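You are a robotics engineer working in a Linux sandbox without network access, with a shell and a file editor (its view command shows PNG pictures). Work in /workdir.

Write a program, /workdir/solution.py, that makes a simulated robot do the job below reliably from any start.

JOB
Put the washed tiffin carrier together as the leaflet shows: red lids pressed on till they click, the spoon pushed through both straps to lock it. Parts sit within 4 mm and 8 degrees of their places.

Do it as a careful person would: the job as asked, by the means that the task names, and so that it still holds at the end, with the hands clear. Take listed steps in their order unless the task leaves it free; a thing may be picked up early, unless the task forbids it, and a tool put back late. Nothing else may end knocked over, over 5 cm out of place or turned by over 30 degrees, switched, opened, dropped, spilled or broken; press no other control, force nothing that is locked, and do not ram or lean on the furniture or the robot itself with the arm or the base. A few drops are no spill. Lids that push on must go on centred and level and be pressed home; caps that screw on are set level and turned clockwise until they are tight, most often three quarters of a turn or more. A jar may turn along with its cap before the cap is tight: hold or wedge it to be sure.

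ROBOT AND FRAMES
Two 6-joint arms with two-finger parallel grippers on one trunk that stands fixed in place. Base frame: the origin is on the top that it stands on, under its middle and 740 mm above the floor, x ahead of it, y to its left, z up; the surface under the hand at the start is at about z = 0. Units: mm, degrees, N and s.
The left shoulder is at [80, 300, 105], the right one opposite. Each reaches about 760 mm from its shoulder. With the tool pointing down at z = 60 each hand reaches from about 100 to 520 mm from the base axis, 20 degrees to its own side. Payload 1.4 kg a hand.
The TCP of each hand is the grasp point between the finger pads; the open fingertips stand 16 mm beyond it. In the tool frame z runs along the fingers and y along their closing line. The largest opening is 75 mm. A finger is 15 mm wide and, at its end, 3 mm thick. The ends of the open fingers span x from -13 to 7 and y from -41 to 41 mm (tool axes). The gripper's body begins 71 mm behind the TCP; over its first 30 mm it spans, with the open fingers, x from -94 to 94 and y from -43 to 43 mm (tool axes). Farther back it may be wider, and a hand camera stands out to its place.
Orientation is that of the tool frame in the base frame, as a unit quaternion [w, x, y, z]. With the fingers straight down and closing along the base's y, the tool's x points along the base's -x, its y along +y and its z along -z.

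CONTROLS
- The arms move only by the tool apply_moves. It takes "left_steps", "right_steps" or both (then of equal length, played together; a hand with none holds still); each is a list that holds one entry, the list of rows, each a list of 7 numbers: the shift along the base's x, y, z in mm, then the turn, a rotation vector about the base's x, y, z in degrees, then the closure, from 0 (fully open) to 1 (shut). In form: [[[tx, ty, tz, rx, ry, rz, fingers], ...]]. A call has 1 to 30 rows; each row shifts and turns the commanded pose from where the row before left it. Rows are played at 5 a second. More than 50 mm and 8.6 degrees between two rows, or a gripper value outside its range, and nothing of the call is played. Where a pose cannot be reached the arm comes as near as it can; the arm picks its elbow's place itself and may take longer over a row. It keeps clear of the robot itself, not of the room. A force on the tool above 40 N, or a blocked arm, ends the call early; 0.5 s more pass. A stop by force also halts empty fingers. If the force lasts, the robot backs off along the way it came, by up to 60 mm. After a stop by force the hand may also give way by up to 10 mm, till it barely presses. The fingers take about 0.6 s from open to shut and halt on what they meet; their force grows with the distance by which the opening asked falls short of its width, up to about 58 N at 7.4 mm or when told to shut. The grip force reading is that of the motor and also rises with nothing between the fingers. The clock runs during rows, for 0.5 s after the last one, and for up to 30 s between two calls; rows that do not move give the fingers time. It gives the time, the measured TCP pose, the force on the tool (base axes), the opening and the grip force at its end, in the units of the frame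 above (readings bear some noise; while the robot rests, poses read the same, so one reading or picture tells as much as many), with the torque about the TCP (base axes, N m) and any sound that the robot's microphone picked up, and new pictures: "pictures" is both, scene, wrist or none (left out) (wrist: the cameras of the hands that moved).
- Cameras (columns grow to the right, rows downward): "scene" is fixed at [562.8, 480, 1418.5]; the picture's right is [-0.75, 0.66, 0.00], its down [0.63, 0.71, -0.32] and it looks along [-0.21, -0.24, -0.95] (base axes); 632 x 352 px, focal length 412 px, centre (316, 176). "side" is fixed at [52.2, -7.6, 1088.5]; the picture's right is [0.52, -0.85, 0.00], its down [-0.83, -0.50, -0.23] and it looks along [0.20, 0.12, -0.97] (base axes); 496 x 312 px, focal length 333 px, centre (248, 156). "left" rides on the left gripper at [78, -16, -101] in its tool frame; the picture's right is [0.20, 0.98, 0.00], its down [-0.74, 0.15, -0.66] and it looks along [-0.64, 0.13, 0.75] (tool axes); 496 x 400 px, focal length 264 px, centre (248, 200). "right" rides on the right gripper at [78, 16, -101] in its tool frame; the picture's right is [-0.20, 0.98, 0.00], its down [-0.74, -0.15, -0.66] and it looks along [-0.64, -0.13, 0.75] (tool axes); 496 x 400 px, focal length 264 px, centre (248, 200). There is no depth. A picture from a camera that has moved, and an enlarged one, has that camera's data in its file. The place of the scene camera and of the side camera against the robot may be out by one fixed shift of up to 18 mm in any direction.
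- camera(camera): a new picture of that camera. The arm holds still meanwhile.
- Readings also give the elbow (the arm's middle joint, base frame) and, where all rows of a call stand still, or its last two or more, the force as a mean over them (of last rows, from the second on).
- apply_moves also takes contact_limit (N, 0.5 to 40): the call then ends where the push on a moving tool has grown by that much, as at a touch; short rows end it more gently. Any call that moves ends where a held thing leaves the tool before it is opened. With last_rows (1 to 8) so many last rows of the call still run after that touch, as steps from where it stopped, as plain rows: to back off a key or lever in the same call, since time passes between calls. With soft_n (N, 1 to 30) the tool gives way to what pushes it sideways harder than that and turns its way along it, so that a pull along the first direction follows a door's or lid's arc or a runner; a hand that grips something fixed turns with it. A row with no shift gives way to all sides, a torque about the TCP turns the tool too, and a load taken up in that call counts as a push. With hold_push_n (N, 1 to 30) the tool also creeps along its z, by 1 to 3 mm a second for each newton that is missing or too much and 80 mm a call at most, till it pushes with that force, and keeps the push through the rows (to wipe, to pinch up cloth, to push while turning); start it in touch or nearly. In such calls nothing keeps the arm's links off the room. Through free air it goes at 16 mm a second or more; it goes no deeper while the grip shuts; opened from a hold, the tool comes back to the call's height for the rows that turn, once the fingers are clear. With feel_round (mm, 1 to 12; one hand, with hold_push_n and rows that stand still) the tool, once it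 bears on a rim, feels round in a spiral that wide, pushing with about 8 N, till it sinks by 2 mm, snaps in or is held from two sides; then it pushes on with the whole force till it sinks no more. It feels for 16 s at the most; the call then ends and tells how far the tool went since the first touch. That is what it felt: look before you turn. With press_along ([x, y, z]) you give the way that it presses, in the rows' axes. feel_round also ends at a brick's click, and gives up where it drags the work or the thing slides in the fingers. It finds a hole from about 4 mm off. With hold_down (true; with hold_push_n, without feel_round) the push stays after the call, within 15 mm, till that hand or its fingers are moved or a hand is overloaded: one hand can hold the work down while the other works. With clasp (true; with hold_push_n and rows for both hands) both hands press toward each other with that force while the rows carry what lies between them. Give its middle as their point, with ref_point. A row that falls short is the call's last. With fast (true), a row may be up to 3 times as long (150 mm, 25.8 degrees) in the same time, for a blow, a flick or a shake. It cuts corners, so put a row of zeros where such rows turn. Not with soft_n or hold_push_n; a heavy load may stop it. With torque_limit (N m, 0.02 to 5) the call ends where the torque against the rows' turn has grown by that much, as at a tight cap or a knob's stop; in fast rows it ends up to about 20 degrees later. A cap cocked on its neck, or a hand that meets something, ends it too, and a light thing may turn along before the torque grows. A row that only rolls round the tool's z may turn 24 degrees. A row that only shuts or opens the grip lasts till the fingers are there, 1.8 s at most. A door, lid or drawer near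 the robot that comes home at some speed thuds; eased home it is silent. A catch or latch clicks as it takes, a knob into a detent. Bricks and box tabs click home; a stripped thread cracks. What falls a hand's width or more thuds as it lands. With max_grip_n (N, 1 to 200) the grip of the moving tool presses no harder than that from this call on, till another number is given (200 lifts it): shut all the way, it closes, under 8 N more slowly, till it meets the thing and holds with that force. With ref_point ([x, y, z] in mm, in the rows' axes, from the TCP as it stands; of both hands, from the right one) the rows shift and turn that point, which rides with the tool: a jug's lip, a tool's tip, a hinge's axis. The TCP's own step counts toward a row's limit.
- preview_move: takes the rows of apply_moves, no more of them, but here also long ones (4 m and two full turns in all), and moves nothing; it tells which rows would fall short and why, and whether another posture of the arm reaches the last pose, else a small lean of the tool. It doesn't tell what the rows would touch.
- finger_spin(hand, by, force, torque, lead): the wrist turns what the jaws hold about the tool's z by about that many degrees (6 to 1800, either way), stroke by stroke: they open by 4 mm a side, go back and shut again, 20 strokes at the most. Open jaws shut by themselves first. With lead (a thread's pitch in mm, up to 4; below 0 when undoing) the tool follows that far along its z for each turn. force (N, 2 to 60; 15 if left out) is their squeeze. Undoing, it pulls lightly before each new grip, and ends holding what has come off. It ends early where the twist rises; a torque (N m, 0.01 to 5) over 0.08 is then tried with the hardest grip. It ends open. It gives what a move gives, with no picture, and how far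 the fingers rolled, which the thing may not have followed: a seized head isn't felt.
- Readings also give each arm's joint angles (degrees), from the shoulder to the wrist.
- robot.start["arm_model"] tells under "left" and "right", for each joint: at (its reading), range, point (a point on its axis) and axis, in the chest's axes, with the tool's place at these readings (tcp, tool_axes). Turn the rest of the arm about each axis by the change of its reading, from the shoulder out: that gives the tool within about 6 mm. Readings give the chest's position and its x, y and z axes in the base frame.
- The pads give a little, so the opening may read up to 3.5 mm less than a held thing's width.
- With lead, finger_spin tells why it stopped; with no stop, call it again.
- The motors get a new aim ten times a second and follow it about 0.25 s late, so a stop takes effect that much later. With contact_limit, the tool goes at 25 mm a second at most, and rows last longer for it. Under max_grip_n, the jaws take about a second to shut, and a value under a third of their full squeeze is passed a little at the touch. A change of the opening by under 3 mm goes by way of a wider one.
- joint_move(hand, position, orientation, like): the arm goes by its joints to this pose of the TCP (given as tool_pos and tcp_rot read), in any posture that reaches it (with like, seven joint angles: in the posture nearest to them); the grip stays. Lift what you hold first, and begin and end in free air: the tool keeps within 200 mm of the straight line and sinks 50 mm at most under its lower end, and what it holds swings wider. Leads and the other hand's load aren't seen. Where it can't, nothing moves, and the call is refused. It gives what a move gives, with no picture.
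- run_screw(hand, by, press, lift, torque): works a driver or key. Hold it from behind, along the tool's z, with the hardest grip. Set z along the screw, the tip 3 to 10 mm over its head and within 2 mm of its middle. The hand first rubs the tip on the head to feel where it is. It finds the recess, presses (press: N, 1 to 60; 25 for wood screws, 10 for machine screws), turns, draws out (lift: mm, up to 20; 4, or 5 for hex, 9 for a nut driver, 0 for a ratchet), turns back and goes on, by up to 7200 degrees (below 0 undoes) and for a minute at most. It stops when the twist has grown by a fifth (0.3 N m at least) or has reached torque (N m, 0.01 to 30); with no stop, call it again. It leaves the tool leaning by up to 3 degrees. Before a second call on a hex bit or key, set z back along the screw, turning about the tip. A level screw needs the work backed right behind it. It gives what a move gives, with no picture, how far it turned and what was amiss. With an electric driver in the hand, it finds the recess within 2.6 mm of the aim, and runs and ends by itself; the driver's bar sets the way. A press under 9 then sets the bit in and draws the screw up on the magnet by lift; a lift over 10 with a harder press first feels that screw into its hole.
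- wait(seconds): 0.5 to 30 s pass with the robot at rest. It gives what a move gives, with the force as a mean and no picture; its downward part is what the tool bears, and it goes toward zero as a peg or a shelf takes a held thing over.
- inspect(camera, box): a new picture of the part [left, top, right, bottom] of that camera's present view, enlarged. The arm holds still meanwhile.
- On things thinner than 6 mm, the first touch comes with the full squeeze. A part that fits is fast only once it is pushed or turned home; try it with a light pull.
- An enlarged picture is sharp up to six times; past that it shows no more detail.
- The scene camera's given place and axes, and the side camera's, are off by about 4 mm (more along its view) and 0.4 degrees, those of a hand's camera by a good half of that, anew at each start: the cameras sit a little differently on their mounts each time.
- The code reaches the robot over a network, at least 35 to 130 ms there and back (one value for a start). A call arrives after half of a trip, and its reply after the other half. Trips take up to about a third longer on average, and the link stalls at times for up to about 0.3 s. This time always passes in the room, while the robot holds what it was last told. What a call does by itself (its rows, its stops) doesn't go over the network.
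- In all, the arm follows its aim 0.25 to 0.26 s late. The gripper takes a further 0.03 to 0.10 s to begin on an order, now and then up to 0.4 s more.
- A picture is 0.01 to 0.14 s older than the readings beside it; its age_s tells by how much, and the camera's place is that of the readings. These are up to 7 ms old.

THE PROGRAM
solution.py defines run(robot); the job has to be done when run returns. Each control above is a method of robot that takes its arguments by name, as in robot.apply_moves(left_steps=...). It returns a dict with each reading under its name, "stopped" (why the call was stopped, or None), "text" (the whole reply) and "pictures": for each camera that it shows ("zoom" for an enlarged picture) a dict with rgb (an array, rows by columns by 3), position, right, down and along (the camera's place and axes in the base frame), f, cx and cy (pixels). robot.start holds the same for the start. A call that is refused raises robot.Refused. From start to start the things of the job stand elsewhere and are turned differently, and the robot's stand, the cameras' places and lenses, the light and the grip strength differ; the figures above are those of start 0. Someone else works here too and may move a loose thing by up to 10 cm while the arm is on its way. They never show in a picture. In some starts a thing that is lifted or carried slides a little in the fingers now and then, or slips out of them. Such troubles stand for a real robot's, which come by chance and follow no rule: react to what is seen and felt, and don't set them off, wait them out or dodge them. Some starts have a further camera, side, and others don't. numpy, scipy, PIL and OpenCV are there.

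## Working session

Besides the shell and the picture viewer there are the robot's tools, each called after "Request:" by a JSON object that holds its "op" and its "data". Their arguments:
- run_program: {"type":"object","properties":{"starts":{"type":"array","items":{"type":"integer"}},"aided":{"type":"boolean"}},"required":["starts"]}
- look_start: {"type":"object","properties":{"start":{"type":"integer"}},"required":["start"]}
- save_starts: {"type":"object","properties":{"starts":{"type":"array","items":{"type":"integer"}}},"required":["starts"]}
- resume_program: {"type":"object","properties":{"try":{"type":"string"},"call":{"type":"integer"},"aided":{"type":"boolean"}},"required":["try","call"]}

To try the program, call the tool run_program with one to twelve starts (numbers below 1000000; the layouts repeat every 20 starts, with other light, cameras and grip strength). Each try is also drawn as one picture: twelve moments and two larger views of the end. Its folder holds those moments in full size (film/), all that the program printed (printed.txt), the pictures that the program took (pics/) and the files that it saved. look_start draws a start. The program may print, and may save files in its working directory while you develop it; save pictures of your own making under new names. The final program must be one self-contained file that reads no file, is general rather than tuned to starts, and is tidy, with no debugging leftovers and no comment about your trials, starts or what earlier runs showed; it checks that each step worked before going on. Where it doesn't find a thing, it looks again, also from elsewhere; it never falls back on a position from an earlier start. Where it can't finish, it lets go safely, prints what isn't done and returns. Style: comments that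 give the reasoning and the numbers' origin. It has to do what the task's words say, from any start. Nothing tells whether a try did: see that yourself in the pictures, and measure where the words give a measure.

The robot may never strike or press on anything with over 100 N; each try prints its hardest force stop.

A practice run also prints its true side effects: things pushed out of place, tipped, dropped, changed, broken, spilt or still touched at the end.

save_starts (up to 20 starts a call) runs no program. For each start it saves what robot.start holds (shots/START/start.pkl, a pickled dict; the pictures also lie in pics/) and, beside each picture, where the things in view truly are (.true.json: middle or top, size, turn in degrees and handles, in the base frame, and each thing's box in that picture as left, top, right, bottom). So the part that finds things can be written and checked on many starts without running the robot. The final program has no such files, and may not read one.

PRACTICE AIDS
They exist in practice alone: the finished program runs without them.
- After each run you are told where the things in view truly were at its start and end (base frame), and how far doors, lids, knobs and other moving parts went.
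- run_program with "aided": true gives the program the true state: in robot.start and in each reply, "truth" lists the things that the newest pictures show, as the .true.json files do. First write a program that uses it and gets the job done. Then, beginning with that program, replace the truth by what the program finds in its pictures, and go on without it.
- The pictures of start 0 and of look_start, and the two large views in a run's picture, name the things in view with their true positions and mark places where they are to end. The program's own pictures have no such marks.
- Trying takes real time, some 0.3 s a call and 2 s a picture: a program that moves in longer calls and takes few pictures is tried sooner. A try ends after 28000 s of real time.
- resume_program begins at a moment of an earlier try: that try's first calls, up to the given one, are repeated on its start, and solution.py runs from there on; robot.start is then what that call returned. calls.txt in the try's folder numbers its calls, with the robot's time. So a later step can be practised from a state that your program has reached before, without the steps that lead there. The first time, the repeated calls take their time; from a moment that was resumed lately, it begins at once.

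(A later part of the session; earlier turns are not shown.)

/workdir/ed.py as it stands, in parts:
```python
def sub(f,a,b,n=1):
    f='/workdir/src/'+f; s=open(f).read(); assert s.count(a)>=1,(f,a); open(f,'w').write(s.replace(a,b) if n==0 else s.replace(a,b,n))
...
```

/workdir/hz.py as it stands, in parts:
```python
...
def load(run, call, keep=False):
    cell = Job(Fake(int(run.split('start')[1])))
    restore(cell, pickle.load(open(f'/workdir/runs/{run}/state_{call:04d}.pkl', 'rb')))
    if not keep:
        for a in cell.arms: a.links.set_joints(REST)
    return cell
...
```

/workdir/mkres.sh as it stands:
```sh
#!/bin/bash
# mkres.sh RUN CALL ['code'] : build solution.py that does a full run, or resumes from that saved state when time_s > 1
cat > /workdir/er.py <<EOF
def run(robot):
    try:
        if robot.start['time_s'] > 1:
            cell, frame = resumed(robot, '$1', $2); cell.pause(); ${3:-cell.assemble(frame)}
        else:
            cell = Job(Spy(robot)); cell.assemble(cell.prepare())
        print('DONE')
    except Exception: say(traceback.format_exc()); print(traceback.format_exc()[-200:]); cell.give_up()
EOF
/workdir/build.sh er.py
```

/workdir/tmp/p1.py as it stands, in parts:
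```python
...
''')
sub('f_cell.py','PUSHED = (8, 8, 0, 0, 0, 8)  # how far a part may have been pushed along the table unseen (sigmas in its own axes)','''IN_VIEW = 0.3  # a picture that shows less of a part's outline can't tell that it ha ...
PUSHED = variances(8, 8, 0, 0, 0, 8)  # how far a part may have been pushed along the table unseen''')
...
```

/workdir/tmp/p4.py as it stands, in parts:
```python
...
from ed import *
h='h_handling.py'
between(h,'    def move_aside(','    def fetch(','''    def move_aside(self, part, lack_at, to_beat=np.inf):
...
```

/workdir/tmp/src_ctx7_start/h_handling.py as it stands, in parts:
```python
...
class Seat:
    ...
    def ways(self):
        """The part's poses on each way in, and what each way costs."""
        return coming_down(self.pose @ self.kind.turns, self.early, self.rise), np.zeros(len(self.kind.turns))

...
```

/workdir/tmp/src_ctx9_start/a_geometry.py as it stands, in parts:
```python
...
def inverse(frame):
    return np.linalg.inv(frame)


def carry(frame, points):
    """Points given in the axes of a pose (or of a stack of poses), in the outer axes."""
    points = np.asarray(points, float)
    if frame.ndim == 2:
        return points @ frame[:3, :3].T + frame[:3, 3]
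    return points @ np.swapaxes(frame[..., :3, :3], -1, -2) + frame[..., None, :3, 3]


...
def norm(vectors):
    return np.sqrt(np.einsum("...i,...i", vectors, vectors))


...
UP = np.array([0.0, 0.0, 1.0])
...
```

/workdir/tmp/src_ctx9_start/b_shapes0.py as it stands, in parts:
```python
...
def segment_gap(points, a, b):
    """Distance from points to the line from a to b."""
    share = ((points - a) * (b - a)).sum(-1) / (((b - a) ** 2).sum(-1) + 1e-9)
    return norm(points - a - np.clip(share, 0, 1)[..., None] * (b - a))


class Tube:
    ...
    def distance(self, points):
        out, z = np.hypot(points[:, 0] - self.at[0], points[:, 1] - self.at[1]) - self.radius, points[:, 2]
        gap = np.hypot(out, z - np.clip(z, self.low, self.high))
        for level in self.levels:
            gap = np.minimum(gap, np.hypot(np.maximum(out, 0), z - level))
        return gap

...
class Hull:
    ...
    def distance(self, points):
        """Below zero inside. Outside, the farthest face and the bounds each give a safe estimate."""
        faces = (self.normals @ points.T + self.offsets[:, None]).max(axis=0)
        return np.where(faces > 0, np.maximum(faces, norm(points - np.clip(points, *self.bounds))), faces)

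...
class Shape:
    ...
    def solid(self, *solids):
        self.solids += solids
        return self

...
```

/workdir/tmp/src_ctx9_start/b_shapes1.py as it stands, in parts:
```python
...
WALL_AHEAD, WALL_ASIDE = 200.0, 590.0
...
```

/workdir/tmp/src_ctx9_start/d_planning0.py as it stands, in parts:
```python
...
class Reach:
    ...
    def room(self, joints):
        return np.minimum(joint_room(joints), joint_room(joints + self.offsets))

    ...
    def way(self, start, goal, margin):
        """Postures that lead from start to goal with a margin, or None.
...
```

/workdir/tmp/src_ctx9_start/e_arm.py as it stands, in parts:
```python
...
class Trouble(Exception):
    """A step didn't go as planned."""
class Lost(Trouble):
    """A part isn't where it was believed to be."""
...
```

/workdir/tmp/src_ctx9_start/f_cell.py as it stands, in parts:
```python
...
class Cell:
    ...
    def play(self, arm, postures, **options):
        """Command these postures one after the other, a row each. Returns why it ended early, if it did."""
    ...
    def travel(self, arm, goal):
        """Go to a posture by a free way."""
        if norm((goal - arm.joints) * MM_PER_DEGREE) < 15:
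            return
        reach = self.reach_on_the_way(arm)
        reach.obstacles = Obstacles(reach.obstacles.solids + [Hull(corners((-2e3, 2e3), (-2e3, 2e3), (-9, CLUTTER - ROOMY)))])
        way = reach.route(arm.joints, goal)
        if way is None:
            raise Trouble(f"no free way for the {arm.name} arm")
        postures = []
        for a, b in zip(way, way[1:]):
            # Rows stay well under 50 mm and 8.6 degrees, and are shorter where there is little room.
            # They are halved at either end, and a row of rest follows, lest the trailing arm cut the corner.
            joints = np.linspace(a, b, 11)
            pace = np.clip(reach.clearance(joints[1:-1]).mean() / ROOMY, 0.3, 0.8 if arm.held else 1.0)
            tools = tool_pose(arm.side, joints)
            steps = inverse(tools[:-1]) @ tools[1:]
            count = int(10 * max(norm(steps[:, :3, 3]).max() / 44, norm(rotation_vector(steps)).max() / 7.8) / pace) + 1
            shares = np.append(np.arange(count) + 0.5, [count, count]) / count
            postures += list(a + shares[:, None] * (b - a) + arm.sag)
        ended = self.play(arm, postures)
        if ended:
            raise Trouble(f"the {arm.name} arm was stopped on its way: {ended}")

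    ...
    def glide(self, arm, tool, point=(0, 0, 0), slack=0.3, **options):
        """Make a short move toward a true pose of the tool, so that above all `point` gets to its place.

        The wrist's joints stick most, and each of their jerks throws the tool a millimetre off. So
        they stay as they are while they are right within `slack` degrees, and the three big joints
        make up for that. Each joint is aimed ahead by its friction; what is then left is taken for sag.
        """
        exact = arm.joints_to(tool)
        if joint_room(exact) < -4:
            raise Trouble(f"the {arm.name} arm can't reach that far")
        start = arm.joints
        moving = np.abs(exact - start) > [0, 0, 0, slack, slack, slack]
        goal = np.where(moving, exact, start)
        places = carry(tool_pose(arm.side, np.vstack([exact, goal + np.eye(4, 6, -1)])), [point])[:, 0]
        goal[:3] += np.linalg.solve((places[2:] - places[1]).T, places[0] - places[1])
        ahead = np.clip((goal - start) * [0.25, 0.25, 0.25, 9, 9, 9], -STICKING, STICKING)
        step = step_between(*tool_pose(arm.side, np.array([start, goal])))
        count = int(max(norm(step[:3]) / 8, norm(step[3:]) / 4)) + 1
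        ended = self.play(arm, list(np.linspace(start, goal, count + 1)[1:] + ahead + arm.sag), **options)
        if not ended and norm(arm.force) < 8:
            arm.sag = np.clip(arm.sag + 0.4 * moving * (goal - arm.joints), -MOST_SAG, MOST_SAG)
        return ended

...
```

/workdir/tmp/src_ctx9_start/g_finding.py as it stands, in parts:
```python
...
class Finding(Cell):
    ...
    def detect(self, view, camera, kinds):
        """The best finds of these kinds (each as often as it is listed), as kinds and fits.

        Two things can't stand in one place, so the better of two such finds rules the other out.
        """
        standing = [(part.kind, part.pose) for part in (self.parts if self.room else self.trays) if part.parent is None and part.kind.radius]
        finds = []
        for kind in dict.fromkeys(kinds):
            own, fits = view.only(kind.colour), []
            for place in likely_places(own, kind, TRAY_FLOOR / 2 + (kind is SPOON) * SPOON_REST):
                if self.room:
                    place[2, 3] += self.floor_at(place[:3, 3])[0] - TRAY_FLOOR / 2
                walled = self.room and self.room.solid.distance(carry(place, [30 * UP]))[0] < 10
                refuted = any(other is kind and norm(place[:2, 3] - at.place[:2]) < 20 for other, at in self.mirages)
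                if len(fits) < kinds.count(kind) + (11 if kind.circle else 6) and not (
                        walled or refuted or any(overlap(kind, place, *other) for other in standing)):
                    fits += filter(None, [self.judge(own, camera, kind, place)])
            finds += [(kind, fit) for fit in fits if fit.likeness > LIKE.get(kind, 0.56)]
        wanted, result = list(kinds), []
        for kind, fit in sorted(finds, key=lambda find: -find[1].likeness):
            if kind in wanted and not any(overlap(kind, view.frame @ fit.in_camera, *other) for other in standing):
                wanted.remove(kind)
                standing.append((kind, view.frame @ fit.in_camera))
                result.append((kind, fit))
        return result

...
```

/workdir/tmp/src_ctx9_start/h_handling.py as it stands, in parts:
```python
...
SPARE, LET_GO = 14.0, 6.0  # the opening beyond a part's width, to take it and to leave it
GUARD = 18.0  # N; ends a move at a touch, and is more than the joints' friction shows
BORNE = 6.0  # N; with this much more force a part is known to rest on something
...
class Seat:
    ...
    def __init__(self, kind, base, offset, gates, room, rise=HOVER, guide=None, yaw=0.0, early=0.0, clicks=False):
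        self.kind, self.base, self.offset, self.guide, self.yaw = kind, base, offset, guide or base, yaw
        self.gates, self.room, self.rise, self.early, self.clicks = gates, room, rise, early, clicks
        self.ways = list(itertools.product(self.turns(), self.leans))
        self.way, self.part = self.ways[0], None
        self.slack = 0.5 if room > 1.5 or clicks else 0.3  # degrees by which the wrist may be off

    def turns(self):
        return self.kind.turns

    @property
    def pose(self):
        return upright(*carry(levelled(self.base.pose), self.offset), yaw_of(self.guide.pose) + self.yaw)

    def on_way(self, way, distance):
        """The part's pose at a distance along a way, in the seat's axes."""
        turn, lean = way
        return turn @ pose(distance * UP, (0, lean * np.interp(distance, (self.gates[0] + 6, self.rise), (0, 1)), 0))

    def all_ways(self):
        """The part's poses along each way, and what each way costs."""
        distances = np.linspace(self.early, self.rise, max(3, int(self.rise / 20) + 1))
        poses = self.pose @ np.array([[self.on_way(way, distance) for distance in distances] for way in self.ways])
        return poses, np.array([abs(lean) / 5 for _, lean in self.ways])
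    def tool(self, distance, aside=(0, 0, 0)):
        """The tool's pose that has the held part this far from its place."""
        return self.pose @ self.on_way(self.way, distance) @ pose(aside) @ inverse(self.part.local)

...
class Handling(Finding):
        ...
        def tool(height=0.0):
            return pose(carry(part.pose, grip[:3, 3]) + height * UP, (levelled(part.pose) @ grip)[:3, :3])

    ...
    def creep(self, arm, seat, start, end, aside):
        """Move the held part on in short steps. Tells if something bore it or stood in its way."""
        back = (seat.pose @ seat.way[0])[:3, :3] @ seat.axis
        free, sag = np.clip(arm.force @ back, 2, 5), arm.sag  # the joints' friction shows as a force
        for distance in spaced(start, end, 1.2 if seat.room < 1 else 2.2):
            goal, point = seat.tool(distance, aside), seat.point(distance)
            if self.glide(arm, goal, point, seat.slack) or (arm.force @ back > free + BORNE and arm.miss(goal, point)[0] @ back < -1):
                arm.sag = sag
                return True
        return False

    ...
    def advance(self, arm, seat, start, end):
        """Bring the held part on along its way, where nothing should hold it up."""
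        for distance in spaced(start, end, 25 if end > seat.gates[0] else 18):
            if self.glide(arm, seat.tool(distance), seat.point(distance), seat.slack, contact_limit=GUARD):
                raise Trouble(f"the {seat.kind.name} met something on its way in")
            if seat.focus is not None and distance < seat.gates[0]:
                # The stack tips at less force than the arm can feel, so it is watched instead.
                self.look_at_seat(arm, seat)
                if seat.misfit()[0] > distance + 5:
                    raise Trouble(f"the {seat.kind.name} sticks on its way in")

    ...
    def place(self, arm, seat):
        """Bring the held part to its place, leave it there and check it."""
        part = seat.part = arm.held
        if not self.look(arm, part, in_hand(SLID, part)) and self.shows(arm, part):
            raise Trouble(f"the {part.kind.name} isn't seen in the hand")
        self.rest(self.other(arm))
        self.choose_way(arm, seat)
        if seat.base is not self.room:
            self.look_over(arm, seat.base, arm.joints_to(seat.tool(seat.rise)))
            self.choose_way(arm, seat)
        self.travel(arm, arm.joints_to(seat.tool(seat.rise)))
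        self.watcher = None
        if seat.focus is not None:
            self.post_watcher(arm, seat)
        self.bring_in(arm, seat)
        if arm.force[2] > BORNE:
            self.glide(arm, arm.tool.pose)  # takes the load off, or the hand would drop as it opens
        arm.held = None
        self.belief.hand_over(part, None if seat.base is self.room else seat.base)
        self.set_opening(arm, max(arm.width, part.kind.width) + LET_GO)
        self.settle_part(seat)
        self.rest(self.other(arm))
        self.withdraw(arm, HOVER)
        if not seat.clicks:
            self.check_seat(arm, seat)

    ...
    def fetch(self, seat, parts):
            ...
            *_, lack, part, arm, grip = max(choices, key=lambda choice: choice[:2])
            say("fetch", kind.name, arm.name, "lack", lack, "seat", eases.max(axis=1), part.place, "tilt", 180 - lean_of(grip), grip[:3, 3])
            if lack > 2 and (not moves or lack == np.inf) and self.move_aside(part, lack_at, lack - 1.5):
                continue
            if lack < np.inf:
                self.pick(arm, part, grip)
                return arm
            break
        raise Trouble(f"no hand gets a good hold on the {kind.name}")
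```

View /workdir/tmp/a.png

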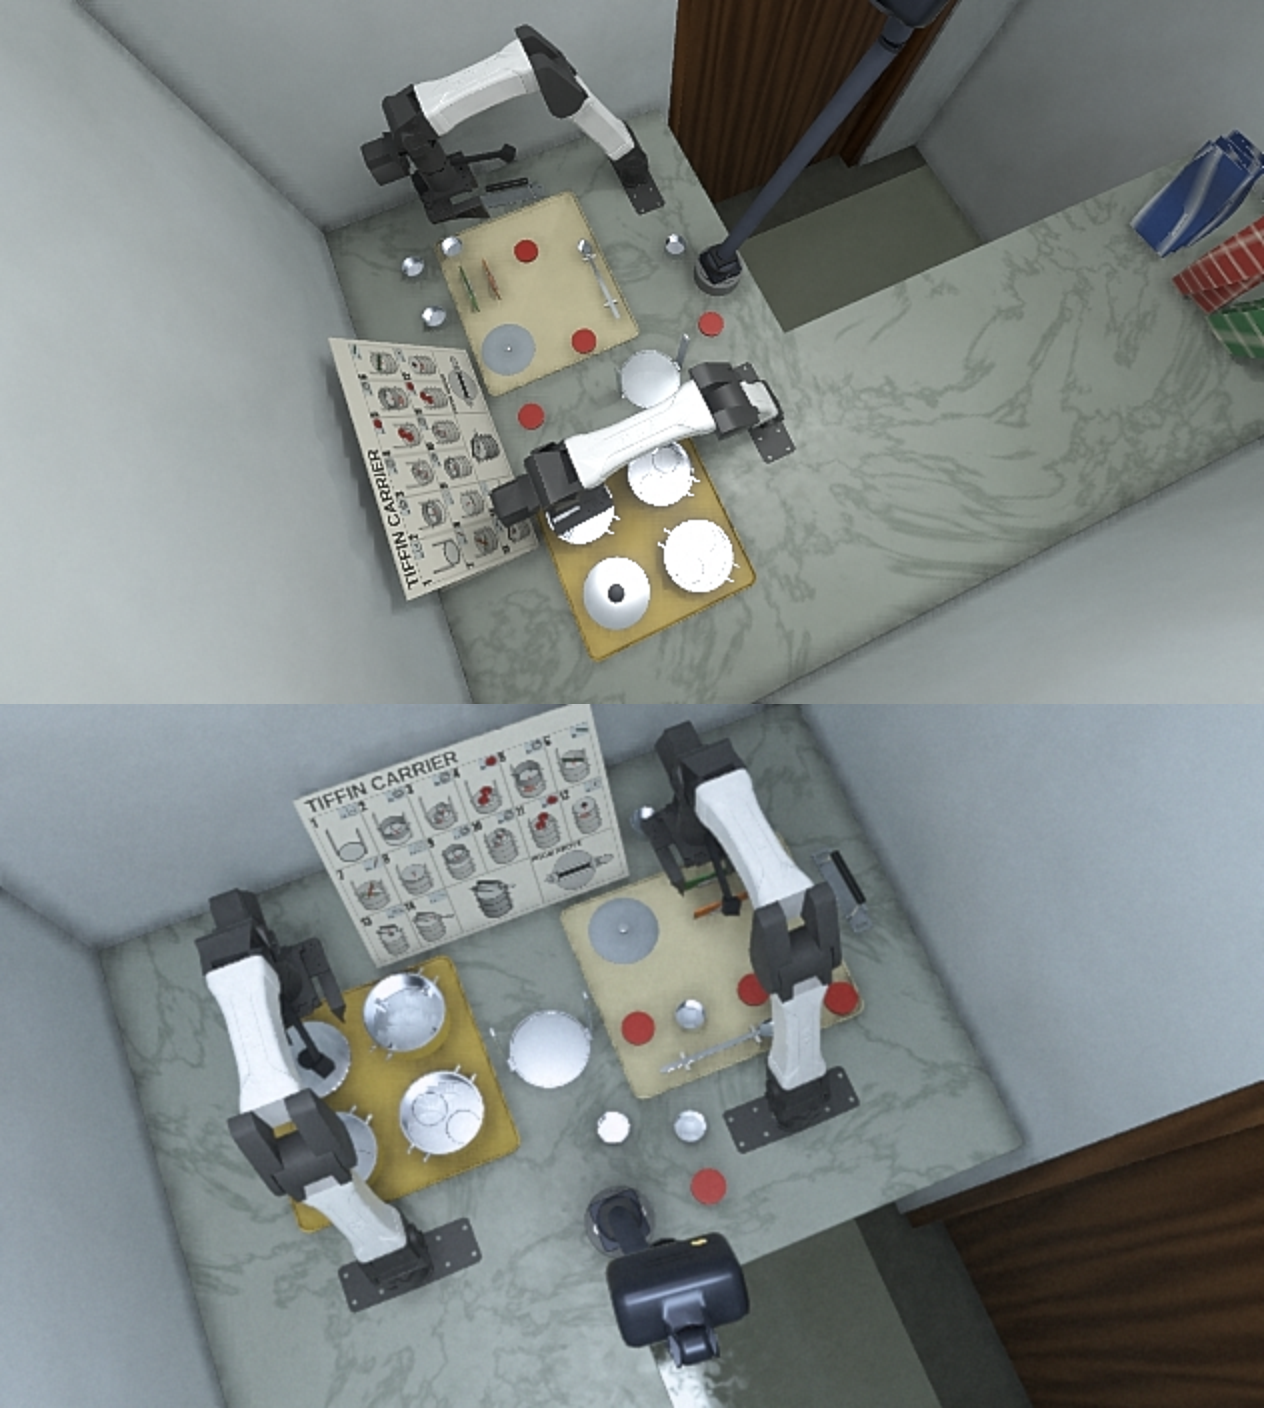

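```bash
cd /workdir && python3 - <<'EOF'
import pickle, numpy as np
for n,pts in ((3,[(668,125),(785,330),(700,185)]),(7,[(1022,1148-704),(760,1265-704)])):
    p=pickle.load(open(f'shots/{n}/start.pkl','rb'))['pictures']['scene']
    for u,v in pts:
        d=np.array(p['along'])+np.array(p['right'])*(u/2-p['cx'])/p['f']+np.array(p['down'])*(v/2-p['cy'])/p['f']
        o=np.array(p['position']); print(n,(o-d*o[2]/d[2]).round())
EOF
grep -n "WALL_AHEAD\|BETWEEN_TRAYS" src/*.py; sed -n 178,191p src/b_shapes1.py
```

```text
3 [ -67. -381.    0.]
3 [-72. 179.   0.]
3 [ -64. -205.    0.]
7 [-126. -599.    0.]
7 [-133. -170.    0.]
src/b_shapes1.py:188:WALL_AHEAD, WALL_ASIDE = 200.0, 590.0
src/b_shapes1.py:189:BETWEEN_TRAYS = np.array([-180.0, -10.0, 0.0])
src/b_shapes1.py:195:    shape.box((-far, far), (-far, far), (-100, 0)).box((WALL_AHEAD, far), (-far, far), (0, far))
src/g_finding.py:123:                corner = upright(*(yellow.place + cream.place) / 2, yaw) @ pose(-BETWEEN_TRAYS)
            shape.line(*corners([side * (x - inward)], (20 - y, y - 20), [TRAY_RIM]), label="rim", spacing=10)
            shape.line(*corners((20 - x, x - 20), [side * (y - inward)], [TRAY_RIM]), label="rim", spacing=10)
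        shape.box((side * (x - 4), side * x), (-y, y), (0, TRAY_RIM)).box((-x, x), (side * (y - 4), side * y), (0, TRAY_RIM))
    return shape


# The work corner, from the middle of the leaflet's foot: the leaflet (A3, leaning back by 25
# degrees), the three walls, and the point midway between the two trays. The corner is told from
# the trays, so the side walls are taken 10 mm nearer than they are.
LEAFLET = np.array([(0, -210, 0), (0, 210, 0), (125, 210, 268), (125, -210, 268)], float)
WALL_AHEAD, WALL_ASIDE = 200.0, 590.0
BETWEEN_TRAYS = np.array([-180.0, -10.0, 0.0])
```

```bash
cd /workdir && python3 - <<'EOF'
from ed import *
sub('b_shapes1.py', "# degrees), the three walls, and the point", "# degrees), the three walls, the table's free edge, and the point")
sub('b_shapes1.py', "WALL_AHEAD, WALL_ASIDE = 200.0, 590.0", "WALL_AHEAD, WALL_ASIDE, TABLE_EDGE = 200.0, 590.0, -620.0")
sub('g_finding.py', "                walled = self.room and self.room.solid.distance(carry(place, [30 * UP]))[0] < 10\n",
"""                walled = self.room and (self.room.solid.distance(carry(place, [30 * UP]))[0] < 10
                                        or (inverse(self.room.pose) @ place)[0, 3] < TABLE_EDGE + 20)
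""")
sub('f_cell.py', """        postures = []
        for a, b in zip(way, way[1:]):""", """        postures, arm.sag = [], np.zeros(6)  # what the joints give is another in each posture
        for a, b in zip(way, way[1:]):""")
sub('f_cell.py', "(b - a) + arm.sag)", "(b - a))")
sub('f_cell.py', "if not ended and norm(arm.force) < 8:", "if not ended:")
sub('h_handling.py', "GUARD = 18.0", "GUARD = 25.0")
sub('h_handling.py', """        back = (seat.pose @ seat.way[0])[:3, :3] @ seat.axis
        free, sag = np.clip(arm.force @ back, 2, 5), arm.sag  # the joints' friction shows as a force
""", """        back, sag = seat.back, arm.sag
""")
sub('h_handling.py', "(arm.force @ back > free + BORNE and", "(arm.force @ back > seat.drag + BORNE and")
sub('h_handling.py', """        self.way, self.part = self.ways[0], None
""", """        self.way, self.part = self.ways[0], None
        self.drag = 2.0  # N; what the joints' friction shows as while the part goes in freely
""")
sub('h_handling.py', """    def on_way(self, way, distance):
        \"\"\"The part's pose""", """    @property
    def back(self):
        return (self.pose @ self.way[0])[:3, :3] @ self.axis

    def on_way(self, way, distance):
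        \"\"\"The part's pose""")
sub('h_handling.py', """                raise Trouble(f"the {seat.kind.name} met something on its way in")
""", """                raise Trouble(f"the {seat.kind.name} met something on its way in")
            if distance > seat.gates[0]:
                seat.drag = np.clip(arm.force @ seat.back, seat.drag, 10)
""")
sub('h_handling.py', """        if arm.force[2] > BORNE:
            self.glide(arm, arm.tool.pose)  # takes the load off, or the hand would drop as it opens
""", """        arm.sag = np.zeros(6)
        self.play(arm, [arm.joints])  # it neither presses nor carries now, or the hand would jump as it opens
""")
sub('h_handling.py', """        raise Trouble(f"no hand gets a good hold on the {kind.name}")""", """        raise Trouble(f"no hand gets a good hold on the {kind.name}") if part.confirmed else Lost(part)""")
EOF
grep -n "TABLE_EDGE" src/*.py; sed -n 184,188p src/b_shapes1.py
```

```text
src/b_shapes1.py:188:WALL_AHEAD, WALL_ASIDE, TABLE_EDGE = 200.0, 590.0, -620.0
src/g_finding.py:83:                                        or (inverse(self.room.pose) @ place)[0, 3] < TABLE_EDGE + 20)
# The work corner, from the middle of the leaflet's foot: the leaflet (A3, leaning back by 25
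# degrees), the three walls, the table's free edge, and the point midway between the two trays. The corner is told from
# the trays, so the side walls are taken 10 mm nearer than they are.
LEAFLET = np.array([(0, -210, 0), (0, 210, 0), (125, 210, 268), (125, -210, 268)], float)
WALL_AHEAD, WALL_ASIDE, TABLE_EDGE = 200.0, 590.0, -620.0
```

```bash
cd /workdir && python3 - <<'EOF'
from ed import *
sub('f_cell.py', "        if not ended:\n            arm.sag", "        if not ended and norm(arm.force) < 16:\n            arm.sag")
sub('b_shapes1.py', """# degrees), the three walls, the table's free edge, and the point midway between the two trays. The corner is told from
# the trays, so the side walls are taken 10 mm nearer than they are.""", """# degrees), the three walls, the table's free edge, and the point midway between the two trays.
# The corner is told from the trays, so the side walls are taken 10 mm nearer than they are.""")
EOF
./mkres.sh 020_start0 1238; ./lg.sh 020 | grep PUT; (python3 mock.py 3 4 > tmp/m1.txt &  python3 mock.py 12 7 > tmp/m2.txt; wait; cat tmp/m1.txt tmp/m2.txt)
```

```text
2658 solution.py
436 PUT long divider cpu 1
535 PUT short divider cpu 15
736 PUT flat lid cpu 52
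789 PUT two-well tin cpu 59
856 PUT pot cpu 64
902 PUT pot cpu 68
991 PUT red lid cpu 75
1041 PUT red lid cpu 79
1136 PUT knobbed lid cpu 84
1181 PUT handle cpu 87
1238 PUT spoon cpu 91
   move frame right 0.3 [210. 140.   0.] 120.0 4
   move long divider right 0.0 [330. -80.   4.] 0.0 0
3 DONE calls 791 pics 175 robot s 1018 cpu 34
   move spoon right 0.0 [ 212.14 -131.3    11.2 ] 130.0 0
4 DONE calls 767 pics 188 robot s 1010 cpu 36
   move long divider right 0.0 [190. 120.   0.] 0.0 0
   move short divider right 0.0 [190. 120.   0.] 0.0 0
   move red lid right 0.0 [350. -20.   4.] 0.0 0
   move red lid right 0.0 [350. -20.   4.] 0.0 0
   move handle right 0.0 [390. -40.   4.] 0.0 0
   move spoon right 0.0 [292.14  21.7   11.2 ] 130.0 1
12 DONE calls 930 pics 216 robot s 1228 cpu 34
   move spoon right 0.0 [ 212.14 -131.3    11.2 ] 130.0 2
7 DONE calls 764 pics 190 robot s 994 cpu 37
```

Request:
{"op": "run_program", "data": {"starts": [21,23,24,25,27,28,30,32,34,36], "aided": true}}

```text
start 21: the program ran to its end; ended at 1536 s after 1262 calls; force stops 0; side effects: tiffin spoon is still touched; picture: runs/025_start21/film.png
truly, at the start (base frame, mm): tiffin frame middle [350.0, 150.0, 92.0], turned -90.0 degrees; two-well tin middle [290.0, 330.0, 28.0], turned -50.0 degrees; pickle pot middle [246.0, 113.0, 15.0], turned 122.0 degrees; pickle pot middle [72.0, 89.0, 15.0], turned -161.0 degrees; two-well tin middle [290.0, 490.0, 28.0], turned -50.0 degrees; pickle pot middle [295.0, -141.0, 19.0], turned -90.0 degrees; pickle pot middle [212.0, -373.0, 15.0], turned 88.0 degrees; deep grooved tin middle [450.0, 330.0, 33.0], turned -50.0 degrees; long divider middle [495.0, -180.0, 18.0], turned -90.0 degrees; short divider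 middle [445.0, -180.0, 18.0], turned -90.0 degrees; flat inner lid middle [629.0, -222.0, 7.0], turned 123.0 degrees; black-knobbed lid middle [450.0, 490.0, 15.0], turned -90.0 degrees; carrying handle middle [340.0, -287.0, 32.0], turned 0.0 degrees; locking spoon middle [235.0, -90.0, 14.0], turned -90.0 degrees; pickle pot lid middle [368.0, 15.0, 9.0], turned -90.0 degrees; pickle pot lid middle [161.0, 118.0, 5.0], turned -108.0 degrees
truly, at the end (base frame, mm): tiffin frame middle [372.0, 133.0, 92.0], turned -98.0 degrees; two-well tin middle [373.0, 132.0, 124.0], turned -97.0 degrees; pickle pot middle [403.0, 128.0, 23.0], turned 107.0 degrees; pickle pot middle [343.0, 137.0, 23.0], turned -138.0 degrees; two-well tin middle [373.0, 133.0, 28.0], turned -98.0 degrees; pickle pot middle [403.0, 128.0, 119.0], turned -104.0 degrees; pickle pot middle [344.0, 136.0, 118.0], turned -55.0 degrees; deep grooved tin middle [374.0, 133.0, 76.0], turned -98.0 degrees; long divider middle [374.0, 134.0, 66.0], turned 82.0 degrees; short divider middle [375.0, 133.0, 66.0], turned 172.0 degrees; flat inner lid middle [375.0, 133.0, 87.0], turned 97.0 degrees; black-knobbed lid middle [374.0, 131.0, 152.0], turned -140.0 degrees; carrying handle middle [373.0, 134.0, 191.0], turned 82.0 degrees; locking spoon middle [387.0, -297.0, 282.0], turned -179.0 degrees; pickle pot lid middle [343.0, 137.0, 36.0], turned 52.0 degrees; pickle pot lid middle [403.0, 128.0, 36.0], turned -14.0 degrees
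call
    r = plain(self, arm, *a, **k)
  File "solution.py", line 2287, in place
    raise Trouble(f"the {part.kind.name} isn't seen in the hand")
<run_path>.Trouble: the spoon isn't seen in the hand

start 23: the program ran to its end; ended at 1615 s after 1123 calls; force stops 0; side effects: none; picture: runs/025_start23/film.png
truly, at the start (base frame, mm): tiffin frame middle [229.0, 152.0, 92.0], turned 3.0 degrees; two-well tin middle [290.0, 330.0, 28.0], turned -50.0 degrees; pickle pot middle [579.0, -146.0, 15.0], turned -58.0 degrees; pickle pot middle [586.0, -272.0, 15.0], turned 15.0 degrees; two-well tin middle [290.0, 490.0, 28.0], turned -50.0 degrees; pickle pot middle [57.0, -89.0, 15.0], turned 162.0 degrees; pickle pot middle [494.0, -279.0, 19.0], turned 7.0 degrees; deep grooved tin middle [450.0, 330.0, 33.0], turned -50.0 degrees; long divider middle [495.0, -180.0, 18.0], turned -90.0 degrees; short divider middle [445.0, -180.0, 18.0], turned -90.0 degrees; flat inner lid middle [468.0, -25.0, 11.0], turned -90.0 degrees; black-knobbed lid middle [450.0, 490.0, 15.0], turned -90.0 degrees; carrying handle middle [336.0, -362.0, 28.0], turned 169.0 degrees; locking spoon middle [235.0, -90.0, 14.0], turned -90.0 degrees; pickle pot lid middle [475.0, 125.0, 5.0], turned 172.0 degrees; pickle pot lid middle [319.0, 24.0, 9.0], turned 104.0 degrees
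truly, at the end (base frame, mm): tiffin frame middle [246.0, 168.0, 92.0], turned -45.0 degrees; two-well tin middle [245.0, 168.0, 28.0], turned -45.0 degrees; pickle pot middle [579.0, -146.0, 15.0], turned -58.0 degrees; pickle pot middle [586.0, -272.0, 15.0], turned 15.0 degrees; two-well tin middle [290.0, 490.0, 28.0], turned -50.0 degrees; deep grooved tin middle [241.0, 162.0, 90.0], turned -55.0 degrees; long divider middle [495.0, -180.0, 18.0], turned -90.0 degrees; short divider middle [445.0, -180.0, 18.0], turned -90.0 degrees; flat inner lid middle [468.0, -25.0, 11.0], turned -90.0 degrees; black-knobbed lid middle [450.0, 490.0, 15.0], turned -90.0 degrees; carrying handle middle [336.0, -362.0, 28.0], turned 169.0 degrees; locking spoon middle [235.0, -90.0, 14.0], turned -90.0 degrees; pickle pot lid middle [319.0, 24.0, 9.0], turned 104.0 degrees; pickle pot lid middle [63.0, 97.0, 5.0], turned -6.0 degrees
truly, parts that move: room door turns from 0 (shut) to 90 (open) degrees: 0 at the start, 0 to 0 on the way, 0 at the end
                                         ~~~~~~~~~~^^^^^^^^^^^
  File "solution.py", line 1935, in known
    raise Missing(f"the {kind.name} isn't found")
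<run_path>.Missing: the deep tin isn't found

start 24: the program ran to its end; ended at 873 s after 669 calls; force stops 0; side effects: none; picture: runs/025_start24/film.png
truly, at the start (base frame, mm): tiffin frame middle [300.0, 0.0, 92.0], turned -90.0 degrees; two-well tin middle [240.0, 181.0, 28.0], turned -51.0 degrees; pickle pot middle [124.0, -17.0, 15.0], turned 125.0 degrees; pickle pot middle [258.0, -282.0, 19.0], turned -154.0 degrees; two-well tin middle [244.0, 341.0, 28.0], turned -51.0 degrees; pickle pot middle [544.0, -345.0, 15.0], turned 94.0 degrees; pickle pot middle [24.0, -173.0, 15.0], turned -139.0 degrees; deep grooved tin middle [400.0, 178.0, 33.0], turned -51.0 degrees; long divider middle [445.0, -330.0, 18.0], turned -90.0 degrees; short divider middle [395.0, -330.0, 18.0], turned -90.0 degrees; flat inner lid middle [418.0, -175.0, 11.0], turned -90.0 degrees; black-knobbed lid middle [404.0, 338.0, 15.0], turned -91.0 degrees; carrying handle middle [290.0, -437.0, 32.0], turned 0.0 degrees; locking spoon middle [185.0, -240.0, 14.0], turned -90.0 degrees; pickle pot lid middle [265.0, -121.0, 9.0], turned -69.0 degrees; pickle pot lid middle [318.0, -213.0, 9.0], turned -90.0 degrees
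truly, at the end (base frame, mm): tiffin frame middle [303.0, 1.0, 92.0], turned -86.0 degrees; two-well tin middle [304.0, 2.0, 28.0], turned -86.0 degrees; pickle pot middle [333.0, 5.0, 23.0], turned 64.0 degrees; pickle pot middle [275.0, 0.0, 23.0], turned -145.0 degrees; two-well tin middle [244.0, 341.0, 28.0], turned -51.0 degrees; pickle pot middle [544.0, -345.0, 15.0], turned 94.0 degrees; pickle pot middle [24.0, -173.0, 15.0], turned -139.0 degrees; deep grooved tin middle [305.0, 0.0, 76.0], turned -86.0 degrees; long divider middle [305.0, -1.0, 66.0], turned -86.0 degrees; short divider middle [209.0, 159.0, 18.0], turned -180.0 degrees; flat inner lid middle [418.0, -175.0, 11.0], turned -90.0 degrees; black-knobbed lid middle [404.0, 338.0, 15.0], turned -91.0 degrees; carrying handle middle [290.0, -437.0, 32.0], turned 0.0 degrees; locking spoon middle [185.0, -240.0, 14.0], turned -90.0 degrees; pickle pot lid middle [333.0, 5.0, 36.0], turned -142.0 degrees; pickle pot lid middle [275.0, 0.0, 36.0], turned -31.0 degrees
withdraw
    raise Trouble(f"the {arm.name} hand was stopped as it rose: {ended}")
<run_path>.Trouble: the right hand was stopped as it rose: right hand out of reach, approached as far as the arm can

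start 25: the program ran to its end; ended at 1636 s after 1344 calls; force stops 0; side effects: none; picture: runs/025_start25/film.png
truly, at the start (base frame, mm): tiffin frame middle [304.0, 150.0, 92.0], turned -5.0 degrees; two-well tin middle [290.0, 330.0, 28.0], turned -50.0 degrees; pickle pot middle [379.0, -168.0, 19.0], turned 105.0 degrees; pickle pot middle [236.0, -242.0, 19.0], turned -33.0 degrees; two-well tin middle [290.0, 490.0, 28.0], turned -50.0 degrees; pickle pot middle [258.0, -382.0, 15.0], turned 10.0 degrees; pickle pot middle [452.0, -45.0, 19.0], turned -56.0 degrees; deep grooved tin middle [467.0, 315.0, 33.0], turned 94.0 degrees; long divider middle [495.0, -180.0, 18.0], turned -90.0 degrees; short divider middle [445.0, -180.0, 18.0], turned -90.0 degrees; flat inner lid middle [591.0, -148.0, 7.0], turned -85.0 degrees; black-knobbed lid middle [450.0, 490.0, 15.0], turned -90.0 degrees; carrying handle middle [364.0, -271.0, 32.0], turned -176.0 degrees; locking spoon middle [235.0, -90.0, 14.0], turned -90.0 degrees; pickle pot lid middle [161.0, 53.0, 5.0], turned -97.0 degrees; pickle pot lid middle [442.0, 97.0, 5.0], turned 167.0 degrees
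truly, at the end (base frame, mm): tiffin frame middle [286.0, 148.0, 92.0], turned 90.0 degrees; two-well tin middle [287.0, 146.0, 124.0], turned -91.0 degrees; pickle pot middle [317.0, 145.0, 119.0], turned -177.0 degrees; pickle pot middle [317.0, 146.0, 23.0], turned 69.0 degrees; two-well tin middle [287.0, 147.0, 28.0], turned -90.0 degrees; pickle pot middle [257.0, 146.0, 118.0], turned -165.0 degrees; pickle pot middle [256.0, 147.0, 23.0], turned -120.0 degrees; deep grooved tin middle [287.0, 147.0, 76.0], turned 90.0 degrees; long divider middle [287.0, 147.0, 66.0], turned 90.0 degrees; short divider middle [288.0, 147.0, 66.0], turned 179.0 degrees; flat inner lid middle [288.0, 148.0, 87.0], turned -127.0 degrees; black-knobbed lid middle [288.0, 147.0, 152.0], turned -157.0 degrees; carrying handle middle [284.0, 149.0, 191.0], turned -90.0 degrees; locking spoon middle [285.0, 133.0, 167.0], turned -91.0 degrees; pickle pot lid middle [317.0, 145.0, 132.0], turned -44.0 degrees; pickle pot lid middle [256.0, 147.0, 36.0], turned 154.0 degrees
DONE

start 27: the program ran to its end; ended at 1132 s after 924 calls; force stops 0; side effects: none; picture: runs/025_start27/film.png
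truly, at the start (base frame, mm): tiffin frame middle [282.0, 1.0, 92.0], turned -89.0 degrees; two-well tin middle [240.0, 180.0, 28.0], turned -50.0 degrees; pickle pot middle [130.0, -42.0, 15.0], turned 19.0 degrees; pickle pot middle [245.0, -213.0, 19.0], turned -90.0 degrees; two-well tin middle [240.0, 340.0, 28.0], turned -50.0 degrees; pickle pot middle [89.0, -147.0, 15.0], turned 17.0 degrees; pickle pot middle [569.0, -273.0, 15.0], turned -119.0 degrees; deep grooved tin middle [400.0, 180.0, 33.0], turned -50.0 degrees; long divider middle [445.0, -330.0, 18.0], turned -90.0 degrees; short divider middle [395.0, -330.0, 18.0], turned -90.0 degrees; flat inner lid middle [418.0, -175.0, 11.0], turned -90.0 degrees; black-knobbed lid middle [400.0, 340.0, 15.0], turned -90.0 degrees; carrying handle middle [352.0, -522.0, 28.0], turned -177.0 degrees; locking spoon middle [185.0, -240.0, 14.0], turned -90.0 degrees; pickle pot lid middle [261.0, -135.0, 9.0], turned -22.0 degrees; pickle pot lid middle [1.0, -139.0, 5.0], turned -10.0 degrees
truly, at the end (base frame, mm): tiffin frame middle [282.0, 1.0, 92.0], turned -89.0 degrees; two-well tin middle [284.0, 0.0, 28.0], turned -89.0 degrees; pickle pot middle [253.0, 0.0, 23.0], turned -10.0 degrees; pickle pot middle [314.0, 2.0, 23.0], turned 0.0 degrees; two-well tin middle [284.0, 0.0, 124.0], turned -90.0 degrees; pickle pot middle [314.0, 1.0, 119.0], turned 166.0 degrees; pickle pot middle [256.0, 1.0, 118.0], turned -112.0 degrees; deep grooved tin middle [284.0, 1.0, 76.0], turned -89.0 degrees; long divider middle [284.0, 1.0, 66.0], turned 91.0 degrees; short divider middle [285.0, 0.0, 66.0], turned 1.0 degrees; flat inner lid middle [285.0, 1.0, 87.0], turned -84.0 degrees; black-knobbed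 lid middle [400.0, 340.0, 15.0], turned -90.0 degrees; carrying handle middle [352.0, -522.0, 28.0], turned -177.0 degrees; locking spoon middle [185.0, -240.0, 14.0], turned -90.0 degrees; pickle pot lid middle [314.0, 1.0, 132.0], turned -135.0 degrees; pickle pot lid middle [253.0, 0.0, 36.0], turned 179.0 degrees
  File "solution.py", line 2189, in pick
    raise Trouble(f"the fingers met something on their way to the {part.kind.name}")
<run_path>.Trouble: the fingers met something on their way to the red lid

start 28: the program ran to its end; ended at 1514 s after 1224 calls; force stops 0; side effects: none; picture: runs/025_start28/film.png
truly, at the start (base frame, mm): tiffin frame middle [315.0, 132.0, 92.0], turned -91.0 degrees; two-well tin middle [290.0, 330.0, 28.0], turned -50.0 degrees; pickle pot middle [147.0, 191.0, 15.0], turned -38.0 degrees; pickle pot middle [330.0, -313.0, 19.0], turned 71.0 degrees; two-well tin middle [290.0, 490.0, 28.0], turned -50.0 degrees; pickle pot middle [109.0, 49.0, 15.0], turned 4.0 degrees; pickle pot middle [433.0, -293.0, 19.0], turned -48.0 degrees; deep grooved tin middle [450.0, 330.0, 33.0], turned -50.0 degrees; long divider middle [495.0, -200.0, 18.0], turned -90.0 degrees; short divider middle [445.0, -200.0, 18.0], turned -90.0 degrees; flat inner lid middle [468.0, -45.0, 11.0], turned -90.0 degrees; black-knobbed lid middle [450.0, 490.0, 15.0], turned -90.0 degrees; carrying handle middle [239.0, -371.0, 28.0], turned -174.0 degrees; locking spoon middle [235.0, -110.0, 14.0], turned -90.0 degrees; pickle pot lid middle [476.0, 113.0, 5.0], turned -109.0 degrees; pickle pot lid middle [193.0, 98.0, 5.0], turned 133.0 degrees
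truly, at the end (base frame, mm): tiffin frame middle [316.0, 132.0, 92.0], turned -92.0 degrees; two-well tin middle [318.0, 132.0, 124.0], turned -92.0 degrees; pickle pot middle [288.0, 131.0, 23.0], turned -47.0 degrees; pickle pot middle [290.0, 133.0, 118.0], turned 65.0 degrees; two-well tin middle [317.0, 131.0, 28.0], turned -92.0 degrees; pickle pot middle [347.0, 129.0, 23.0], turned 139.0 degrees; pickle pot middle [349.0, 131.0, 119.0], turned -44.0 degrees; deep grooved tin middle [319.0, 132.0, 76.0], turned -92.0 degrees; long divider middle [319.0, 132.0, 66.0], turned 88.0 degrees; short divider middle [319.0, 132.0, 66.0], turned 178.0 degrees; flat inner lid middle [320.0, 132.0, 87.0], turned -62.0 degrees; black-knobbed lid middle [319.0, 131.0, 152.0], turned -134.0 degrees; carrying handle middle [239.0, -371.0, 28.0], turned -174.0 degrees; locking spoon middle [235.0, -110.0, 14.0], turned -90.0 degrees; pickle pot lid middle [288.0, 131.0, 36.0], turned -70.0 degrees; pickle pot lid middle [347.0, 129.0, 36.0], turned 161.0 degrees

  File "solution.py", line 2189, in pick
    raise Trouble(f"the fingers met something on their way to the {part.kind.name}")
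<run_path>.Trouble: the fingers met something on their way to the handle

start 30: the program ran to its end; ended at 1385 s after 1028 calls; force stops 0; side effects: none; picture: runs/025_start30/film.png
truly, at the start (base frame, mm): tiffin frame middle [350.0, 150.0, 92.0], turned -90.0 degrees; two-well tin middle [290.0, 330.0, 28.0], turned -50.0 degrees; pickle pot middle [366.0, -134.0, 19.0], turned -12.0 degrees; pickle pot middle [204.0, 133.0, 15.0], turned -44.0 degrees; two-well tin middle [290.0, 490.0, 28.0], turned -50.0 degrees; pickle pot middle [62.0, -159.0, 15.0], turned 35.0 degrees; pickle pot middle [295.0, -219.0, 19.0], turned -90.0 degrees; deep grooved tin middle [450.0, 330.0, 33.0], turned -50.0 degrees; long divider middle [495.0, -180.0, 18.0], turned -90.0 degrees; short divider middle [445.0, -180.0, 18.0], turned -90.0 degrees; flat inner lid middle [468.0, -25.0, 11.0], turned -90.0 degrees; black-knobbed lid middle [450.0, 490.0, 15.0], turned -90.0 degrees; carrying handle middle [340.0, -287.0, 32.0], turned 0.0 degrees; locking spoon middle [235.0, -90.0, 14.0], turned -90.0 degrees; pickle pot lid middle [648.0, -118.0, 5.0], turned -14.0 degrees; pickle pot lid middle [314.0, -6.0, 9.0], turned -163.0 degrees
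truly, at the end (base frame, mm): tiffin frame middle [350.0, 150.0, 92.0], turned -90.0 degrees; two-well tin middle [290.0, 330.0, 28.0], turned -50.0 degrees; two-well tin middle [350.0, 149.0, 28.0], turned -89.0 degrees; pickle pot middle [62.0, -159.0, 15.0], turned 35.0 degrees; pickle pot middle [295.0, -219.0, 19.0], turned -90.0 degrees; deep grooved tin middle [351.0, 148.0, 76.0], turned -89.0 degrees; long divider middle [351.0, 149.0, 66.0], turned 91.0 degrees; short divider middle [147.0, 89.0, 2.0], turned 180.0 degrees; flat inner lid middle [468.0, -25.0, 11.0], turned -90.0 degrees; black-knobbed lid middle [450.0, 490.0, 15.0], turned -90.0 degrees; carrying handle middle [340.0, -287.0, 32.0], turned 0.0 degrees; locking spoon middle [235.0, -90.0, 14.0], turned -90.0 degrees; pickle pot lid middle [648.0, -118.0, 5.0], turned -14.0 degrees; pickle pot lid middle [325.0, -366.0, 5.0], turned 98.0 degrees
^^^^^^^^
  File "solution.py", line 2611, in call
    r = plain(self, arm, *a, **k)
  File "solution.py", line 2186, in pick
    raise Lost(part)
<run_path>.Lost: the short divider isn't where it was

start 32: the program ran to its end; ended at 757 s after 571 calls; force stops 0; side effects: none; picture: runs/025_start32/film.png
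truly, at the start (base frame, mm): tiffin frame middle [392.0, 146.0, 92.0], turned -180.0 degrees; two-well tin middle [290.0, 330.0, 28.0], turned -50.0 degrees; pickle pot middle [83.0, -89.0, 15.0], turned 23.0 degrees; pickle pot middle [158.0, -221.0, 15.0], turned 171.0 degrees; two-well tin middle [290.0, 490.0, 28.0], turned -50.0 degrees; pickle pot middle [243.0, -288.0, 19.0], turned 18.0 degrees; pickle pot middle [376.0, -190.0, 19.0], turned -107.0 degrees; deep grooved tin middle [450.0, 330.0, 33.0], turned -50.0 degrees; long divider middle [495.0, -180.0, 18.0], turned -90.0 degrees; short divider middle [445.0, -180.0, 18.0], turned -90.0 degrees; flat inner lid middle [468.0, -25.0, 11.0], turned -90.0 degrees; black-knobbed lid middle [450.0, 490.0, 15.0], turned -90.0 degrees; carrying handle middle [369.0, -364.0, 28.0], turned -11.0 degrees; locking spoon middle [235.0, -90.0, 14.0], turned -90.0 degrees; pickle pot lid middle [120.0, 123.0, 5.0], turned 32.0 degrees; pickle pot lid middle [308.0, -61.0, 9.0], turned 67.0 degrees
truly, at the end (base frame, mm): tiffin frame middle [288.0, 140.0, 92.0], turned -89.0 degrees; two-well tin middle [290.0, 330.0, 28.0], turned -50.0 degrees; pickle pot middle [318.0, 138.0, 23.0], turned -173.0 degrees; pickle pot middle [258.0, 137.0, 23.0], turned 178.0 degrees; two-well tin middle [288.0, 139.0, 28.0], turned -88.0 degrees; pickle pot middle [243.0, -288.0, 19.0], turned 18.0 degrees; pickle pot middle [376.0, -190.0, 19.0], turned -107.0 degrees; deep grooved tin middle [289.0, 139.0, 76.0], turned -88.0 degrees; long divider middle [128.0, 110.0, 2.0], turned -180.0 degrees; short divider middle [445.0, -180.0, 18.0], turned -90.0 degrees; flat inner lid middle [468.0, -25.0, 11.0], turned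 -90.0 degrees; black-knobbed lid middle [450.0, 490.0, 15.0], turned -90.0 degrees; carrying handle middle [369.0, -364.0, 28.0], turned -11.0 degrees; locking spoon middle [235.0, -90.0, 14.0], turned -90.0 degrees; pickle pot lid middle [318.0, 138.0, 36.0], turned 51.0 degrees; pickle pot lid middle [258.0, 137.0, 36.0], turned 62.0 degrees
^^^^^^^^^
  File "solution.py", line 2611, in call
    r = plain(self, arm, *a, **k)
  File "solution.py", line 2186, in pick
    raise Lost(part)
<run_path>.Lost: the long divider isn't where it was

start 34: the program ran to its end; ended at 2049 s after 1689 calls; force stops 0; side effects: tiffin spoon is still touched; picture: runs/025_start34/film.png
truly, at the start (base frame, mm): tiffin frame middle [337.0, 147.0, 92.0], turned -93.0 degrees; two-well tin middle [290.0, 330.0, 28.0], turned -50.0 degrees; pickle pot middle [475.0, 155.0, 15.0], turned -89.0 degrees; pickle pot middle [337.0, -274.0, 19.0], turned -160.0 degrees; two-well tin middle [290.0, 490.0, 28.0], turned -50.0 degrees; pickle pot middle [575.0, -196.0, 15.0], turned -145.0 degrees; pickle pot middle [258.0, -271.0, 19.0], turned -55.0 degrees; deep grooved tin middle [450.0, 330.0, 33.0], turned -50.0 degrees; long divider middle [495.0, -180.0, 18.0], turned -90.0 degrees; short divider middle [445.0, -180.0, 18.0], turned -90.0 degrees; flat inner lid middle [468.0, -25.0, 11.0], turned -90.0 degrees; black-knobbed lid middle [450.0, 490.0, 15.0], turned -90.0 degrees; carrying handle middle [144.0, -80.0, 28.0], turned 61.0 degrees; locking spoon middle [235.0, -90.0, 14.0], turned -90.0 degrees; pickle pot lid middle [102.0, 125.0, 5.0], turned 166.0 degrees; pickle pot lid middle [360.0, -144.0, 9.0], turned 118.0 degrees
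truly, at the end (base frame, mm): tiffin frame middle [326.0, 138.0, 92.0], turned -112.0 degrees; two-well tin middle [327.0, 136.0, 124.0], turned -112.0 degrees; pickle pot middle [354.0, 126.0, 23.0], turned -115.0 degrees; pickle pot middle [355.0, 125.0, 119.0], turned -128.0 degrees; two-well tin middle [327.0, 137.0, 28.0], turned -112.0 degrees; pickle pot middle [300.0, 146.0, 118.0], turned -169.0 degrees; pickle pot middle [300.0, 147.0, 23.0], turned -166.0 degrees; deep grooved tin middle [327.0, 137.0, 76.0], turned -112.0 degrees; long divider middle [327.0, 136.0, 66.0], turned 68.0 degrees; short divider middle [327.0, 136.0, 66.0], turned 158.0 degrees; flat inner lid middle [328.0, 137.0, 87.0], turned -9.0 degrees; black-knobbed lid middle [326.0, 136.0, 152.0], turned -166.0 degrees; carrying handle middle [326.0, 139.0, 191.0], turned -112.0 degrees; locking spoon middle [380.0, -295.0, 293.0], turned 179.0 degrees; pickle pot lid middle [354.0, 126.0, 36.0], turned 174.0 degrees; pickle pot lid middle [300.0, 147.0, 36.0], turned 177.0 degrees
call
    r = plain(self, arm, *a, **k)
  File "solution.py", line 2287, in place
    raise Trouble(f"the {part.kind.name} isn't seen in the hand")
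<run_path>.Trouble: the spoon isn't seen in the hand

start 36: the program ran to its end; ended at 1486 s after 1169 calls; force stops 0; side effects: tiffin spoon is still touched; tiffin lid does not stay where it was left; tiffin pot0 does not stay where it was left; tiffin bridge does not stay where it was left; tiffin cap3 does not stay where it was left; tiffin tin2 does not stay where it was left; picture: runs/025_start36/film.png
truly, at the start (base frame, mm): tiffin frame middle [300.0, 0.0, 92.0], turned -90.0 degrees; two-well tin middle [240.0, 180.0, 28.0], turned -50.0 degrees; pickle pot middle [12.0, -161.0, 15.0], turned -106.0 degrees; pickle pot middle [615.0, -311.0, 15.0], turned -67.0 degrees; two-well tin middle [215.0, 368.0, 29.0], turned 84.0 degrees; pickle pot middle [246.0, -329.0, 19.0], turned 64.0 degrees; pickle pot middle [347.0, -302.0, 19.0], turned 173.0 degrees; deep grooved tin middle [400.0, 180.0, 33.0], turned -50.0 degrees; long divider middle [445.0, -330.0, 18.0], turned -90.0 degrees; short divider middle [395.0, -330.0, 18.0], turned -90.0 degrees; flat inner lid middle [418.0, -175.0, 11.0], turned -90.0 degrees; black-knobbed lid middle [400.0, 340.0, 15.0], turned -90.0 degrees; carrying handle middle [290.0, -437.0, 32.0], turned 0.0 degrees; locking spoon middle [185.0, -240.0, 14.0], turned -90.0 degrees; pickle pot lid middle [429.0, -51.0, 5.0], turned 165.0 degrees; pickle pot lid middle [441.0, 41.0, 5.0], turned -2.0 degrees
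truly, at the end (base frame, mm): tiffin frame middle [375.0, 244.0, 114.0], turned -35.0 degrees; two-well tin middle [340.0, 239.0, 61.0], turned -34.0 degrees; pickle pot middle [348.0, 263.0, 46.0], turned -2.0 degrees; two-well tin middle [394.0, 248.0, 139.0], turned -34.0 degrees; pickle pot middle [327.0, 213.0, 66.0], turned 95.0 degrees; pickle pot middle [382.0, 222.0, 144.0], turned -103.0 degrees; deep grooved tin middle [367.0, 243.0, 100.0], turned -34.0 degrees; long divider middle [362.0, 242.0, 91.0], turned -34.0 degrees; short divider middle [362.0, 243.0, 91.0], turned -113.0 degrees; flat inner lid middle [375.0, 244.0, 108.0], turned -138.0 degrees; black-knobbed lid middle [410.0, 252.0, 162.0], turned -82.0 degrees; carrying handle middle [432.0, 257.0, 195.0], turned 147.0 degrees; locking spoon middle [356.0, 286.0, 220.0], turned 174.0 degrees; pickle pot lid middle [335.0, 214.0, 77.0], turned -178.0 degrees; pickle pot lid middle [389.0, 224.0, 155.0], turned 7.0 degrees; pickle pot lid middle [356.0, 265.0, 57.0], turned -18.0 degrees
t)
    ~~~~~~~~~~~~~~~^^^^^^^^^^^
  File "solution.py", line 2312, in choose_way
    raise Trouble(f"the {seat.kind.name} sits badly in the hand")
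<run_path>.Trouble: the spoon sits badly in the hand
```

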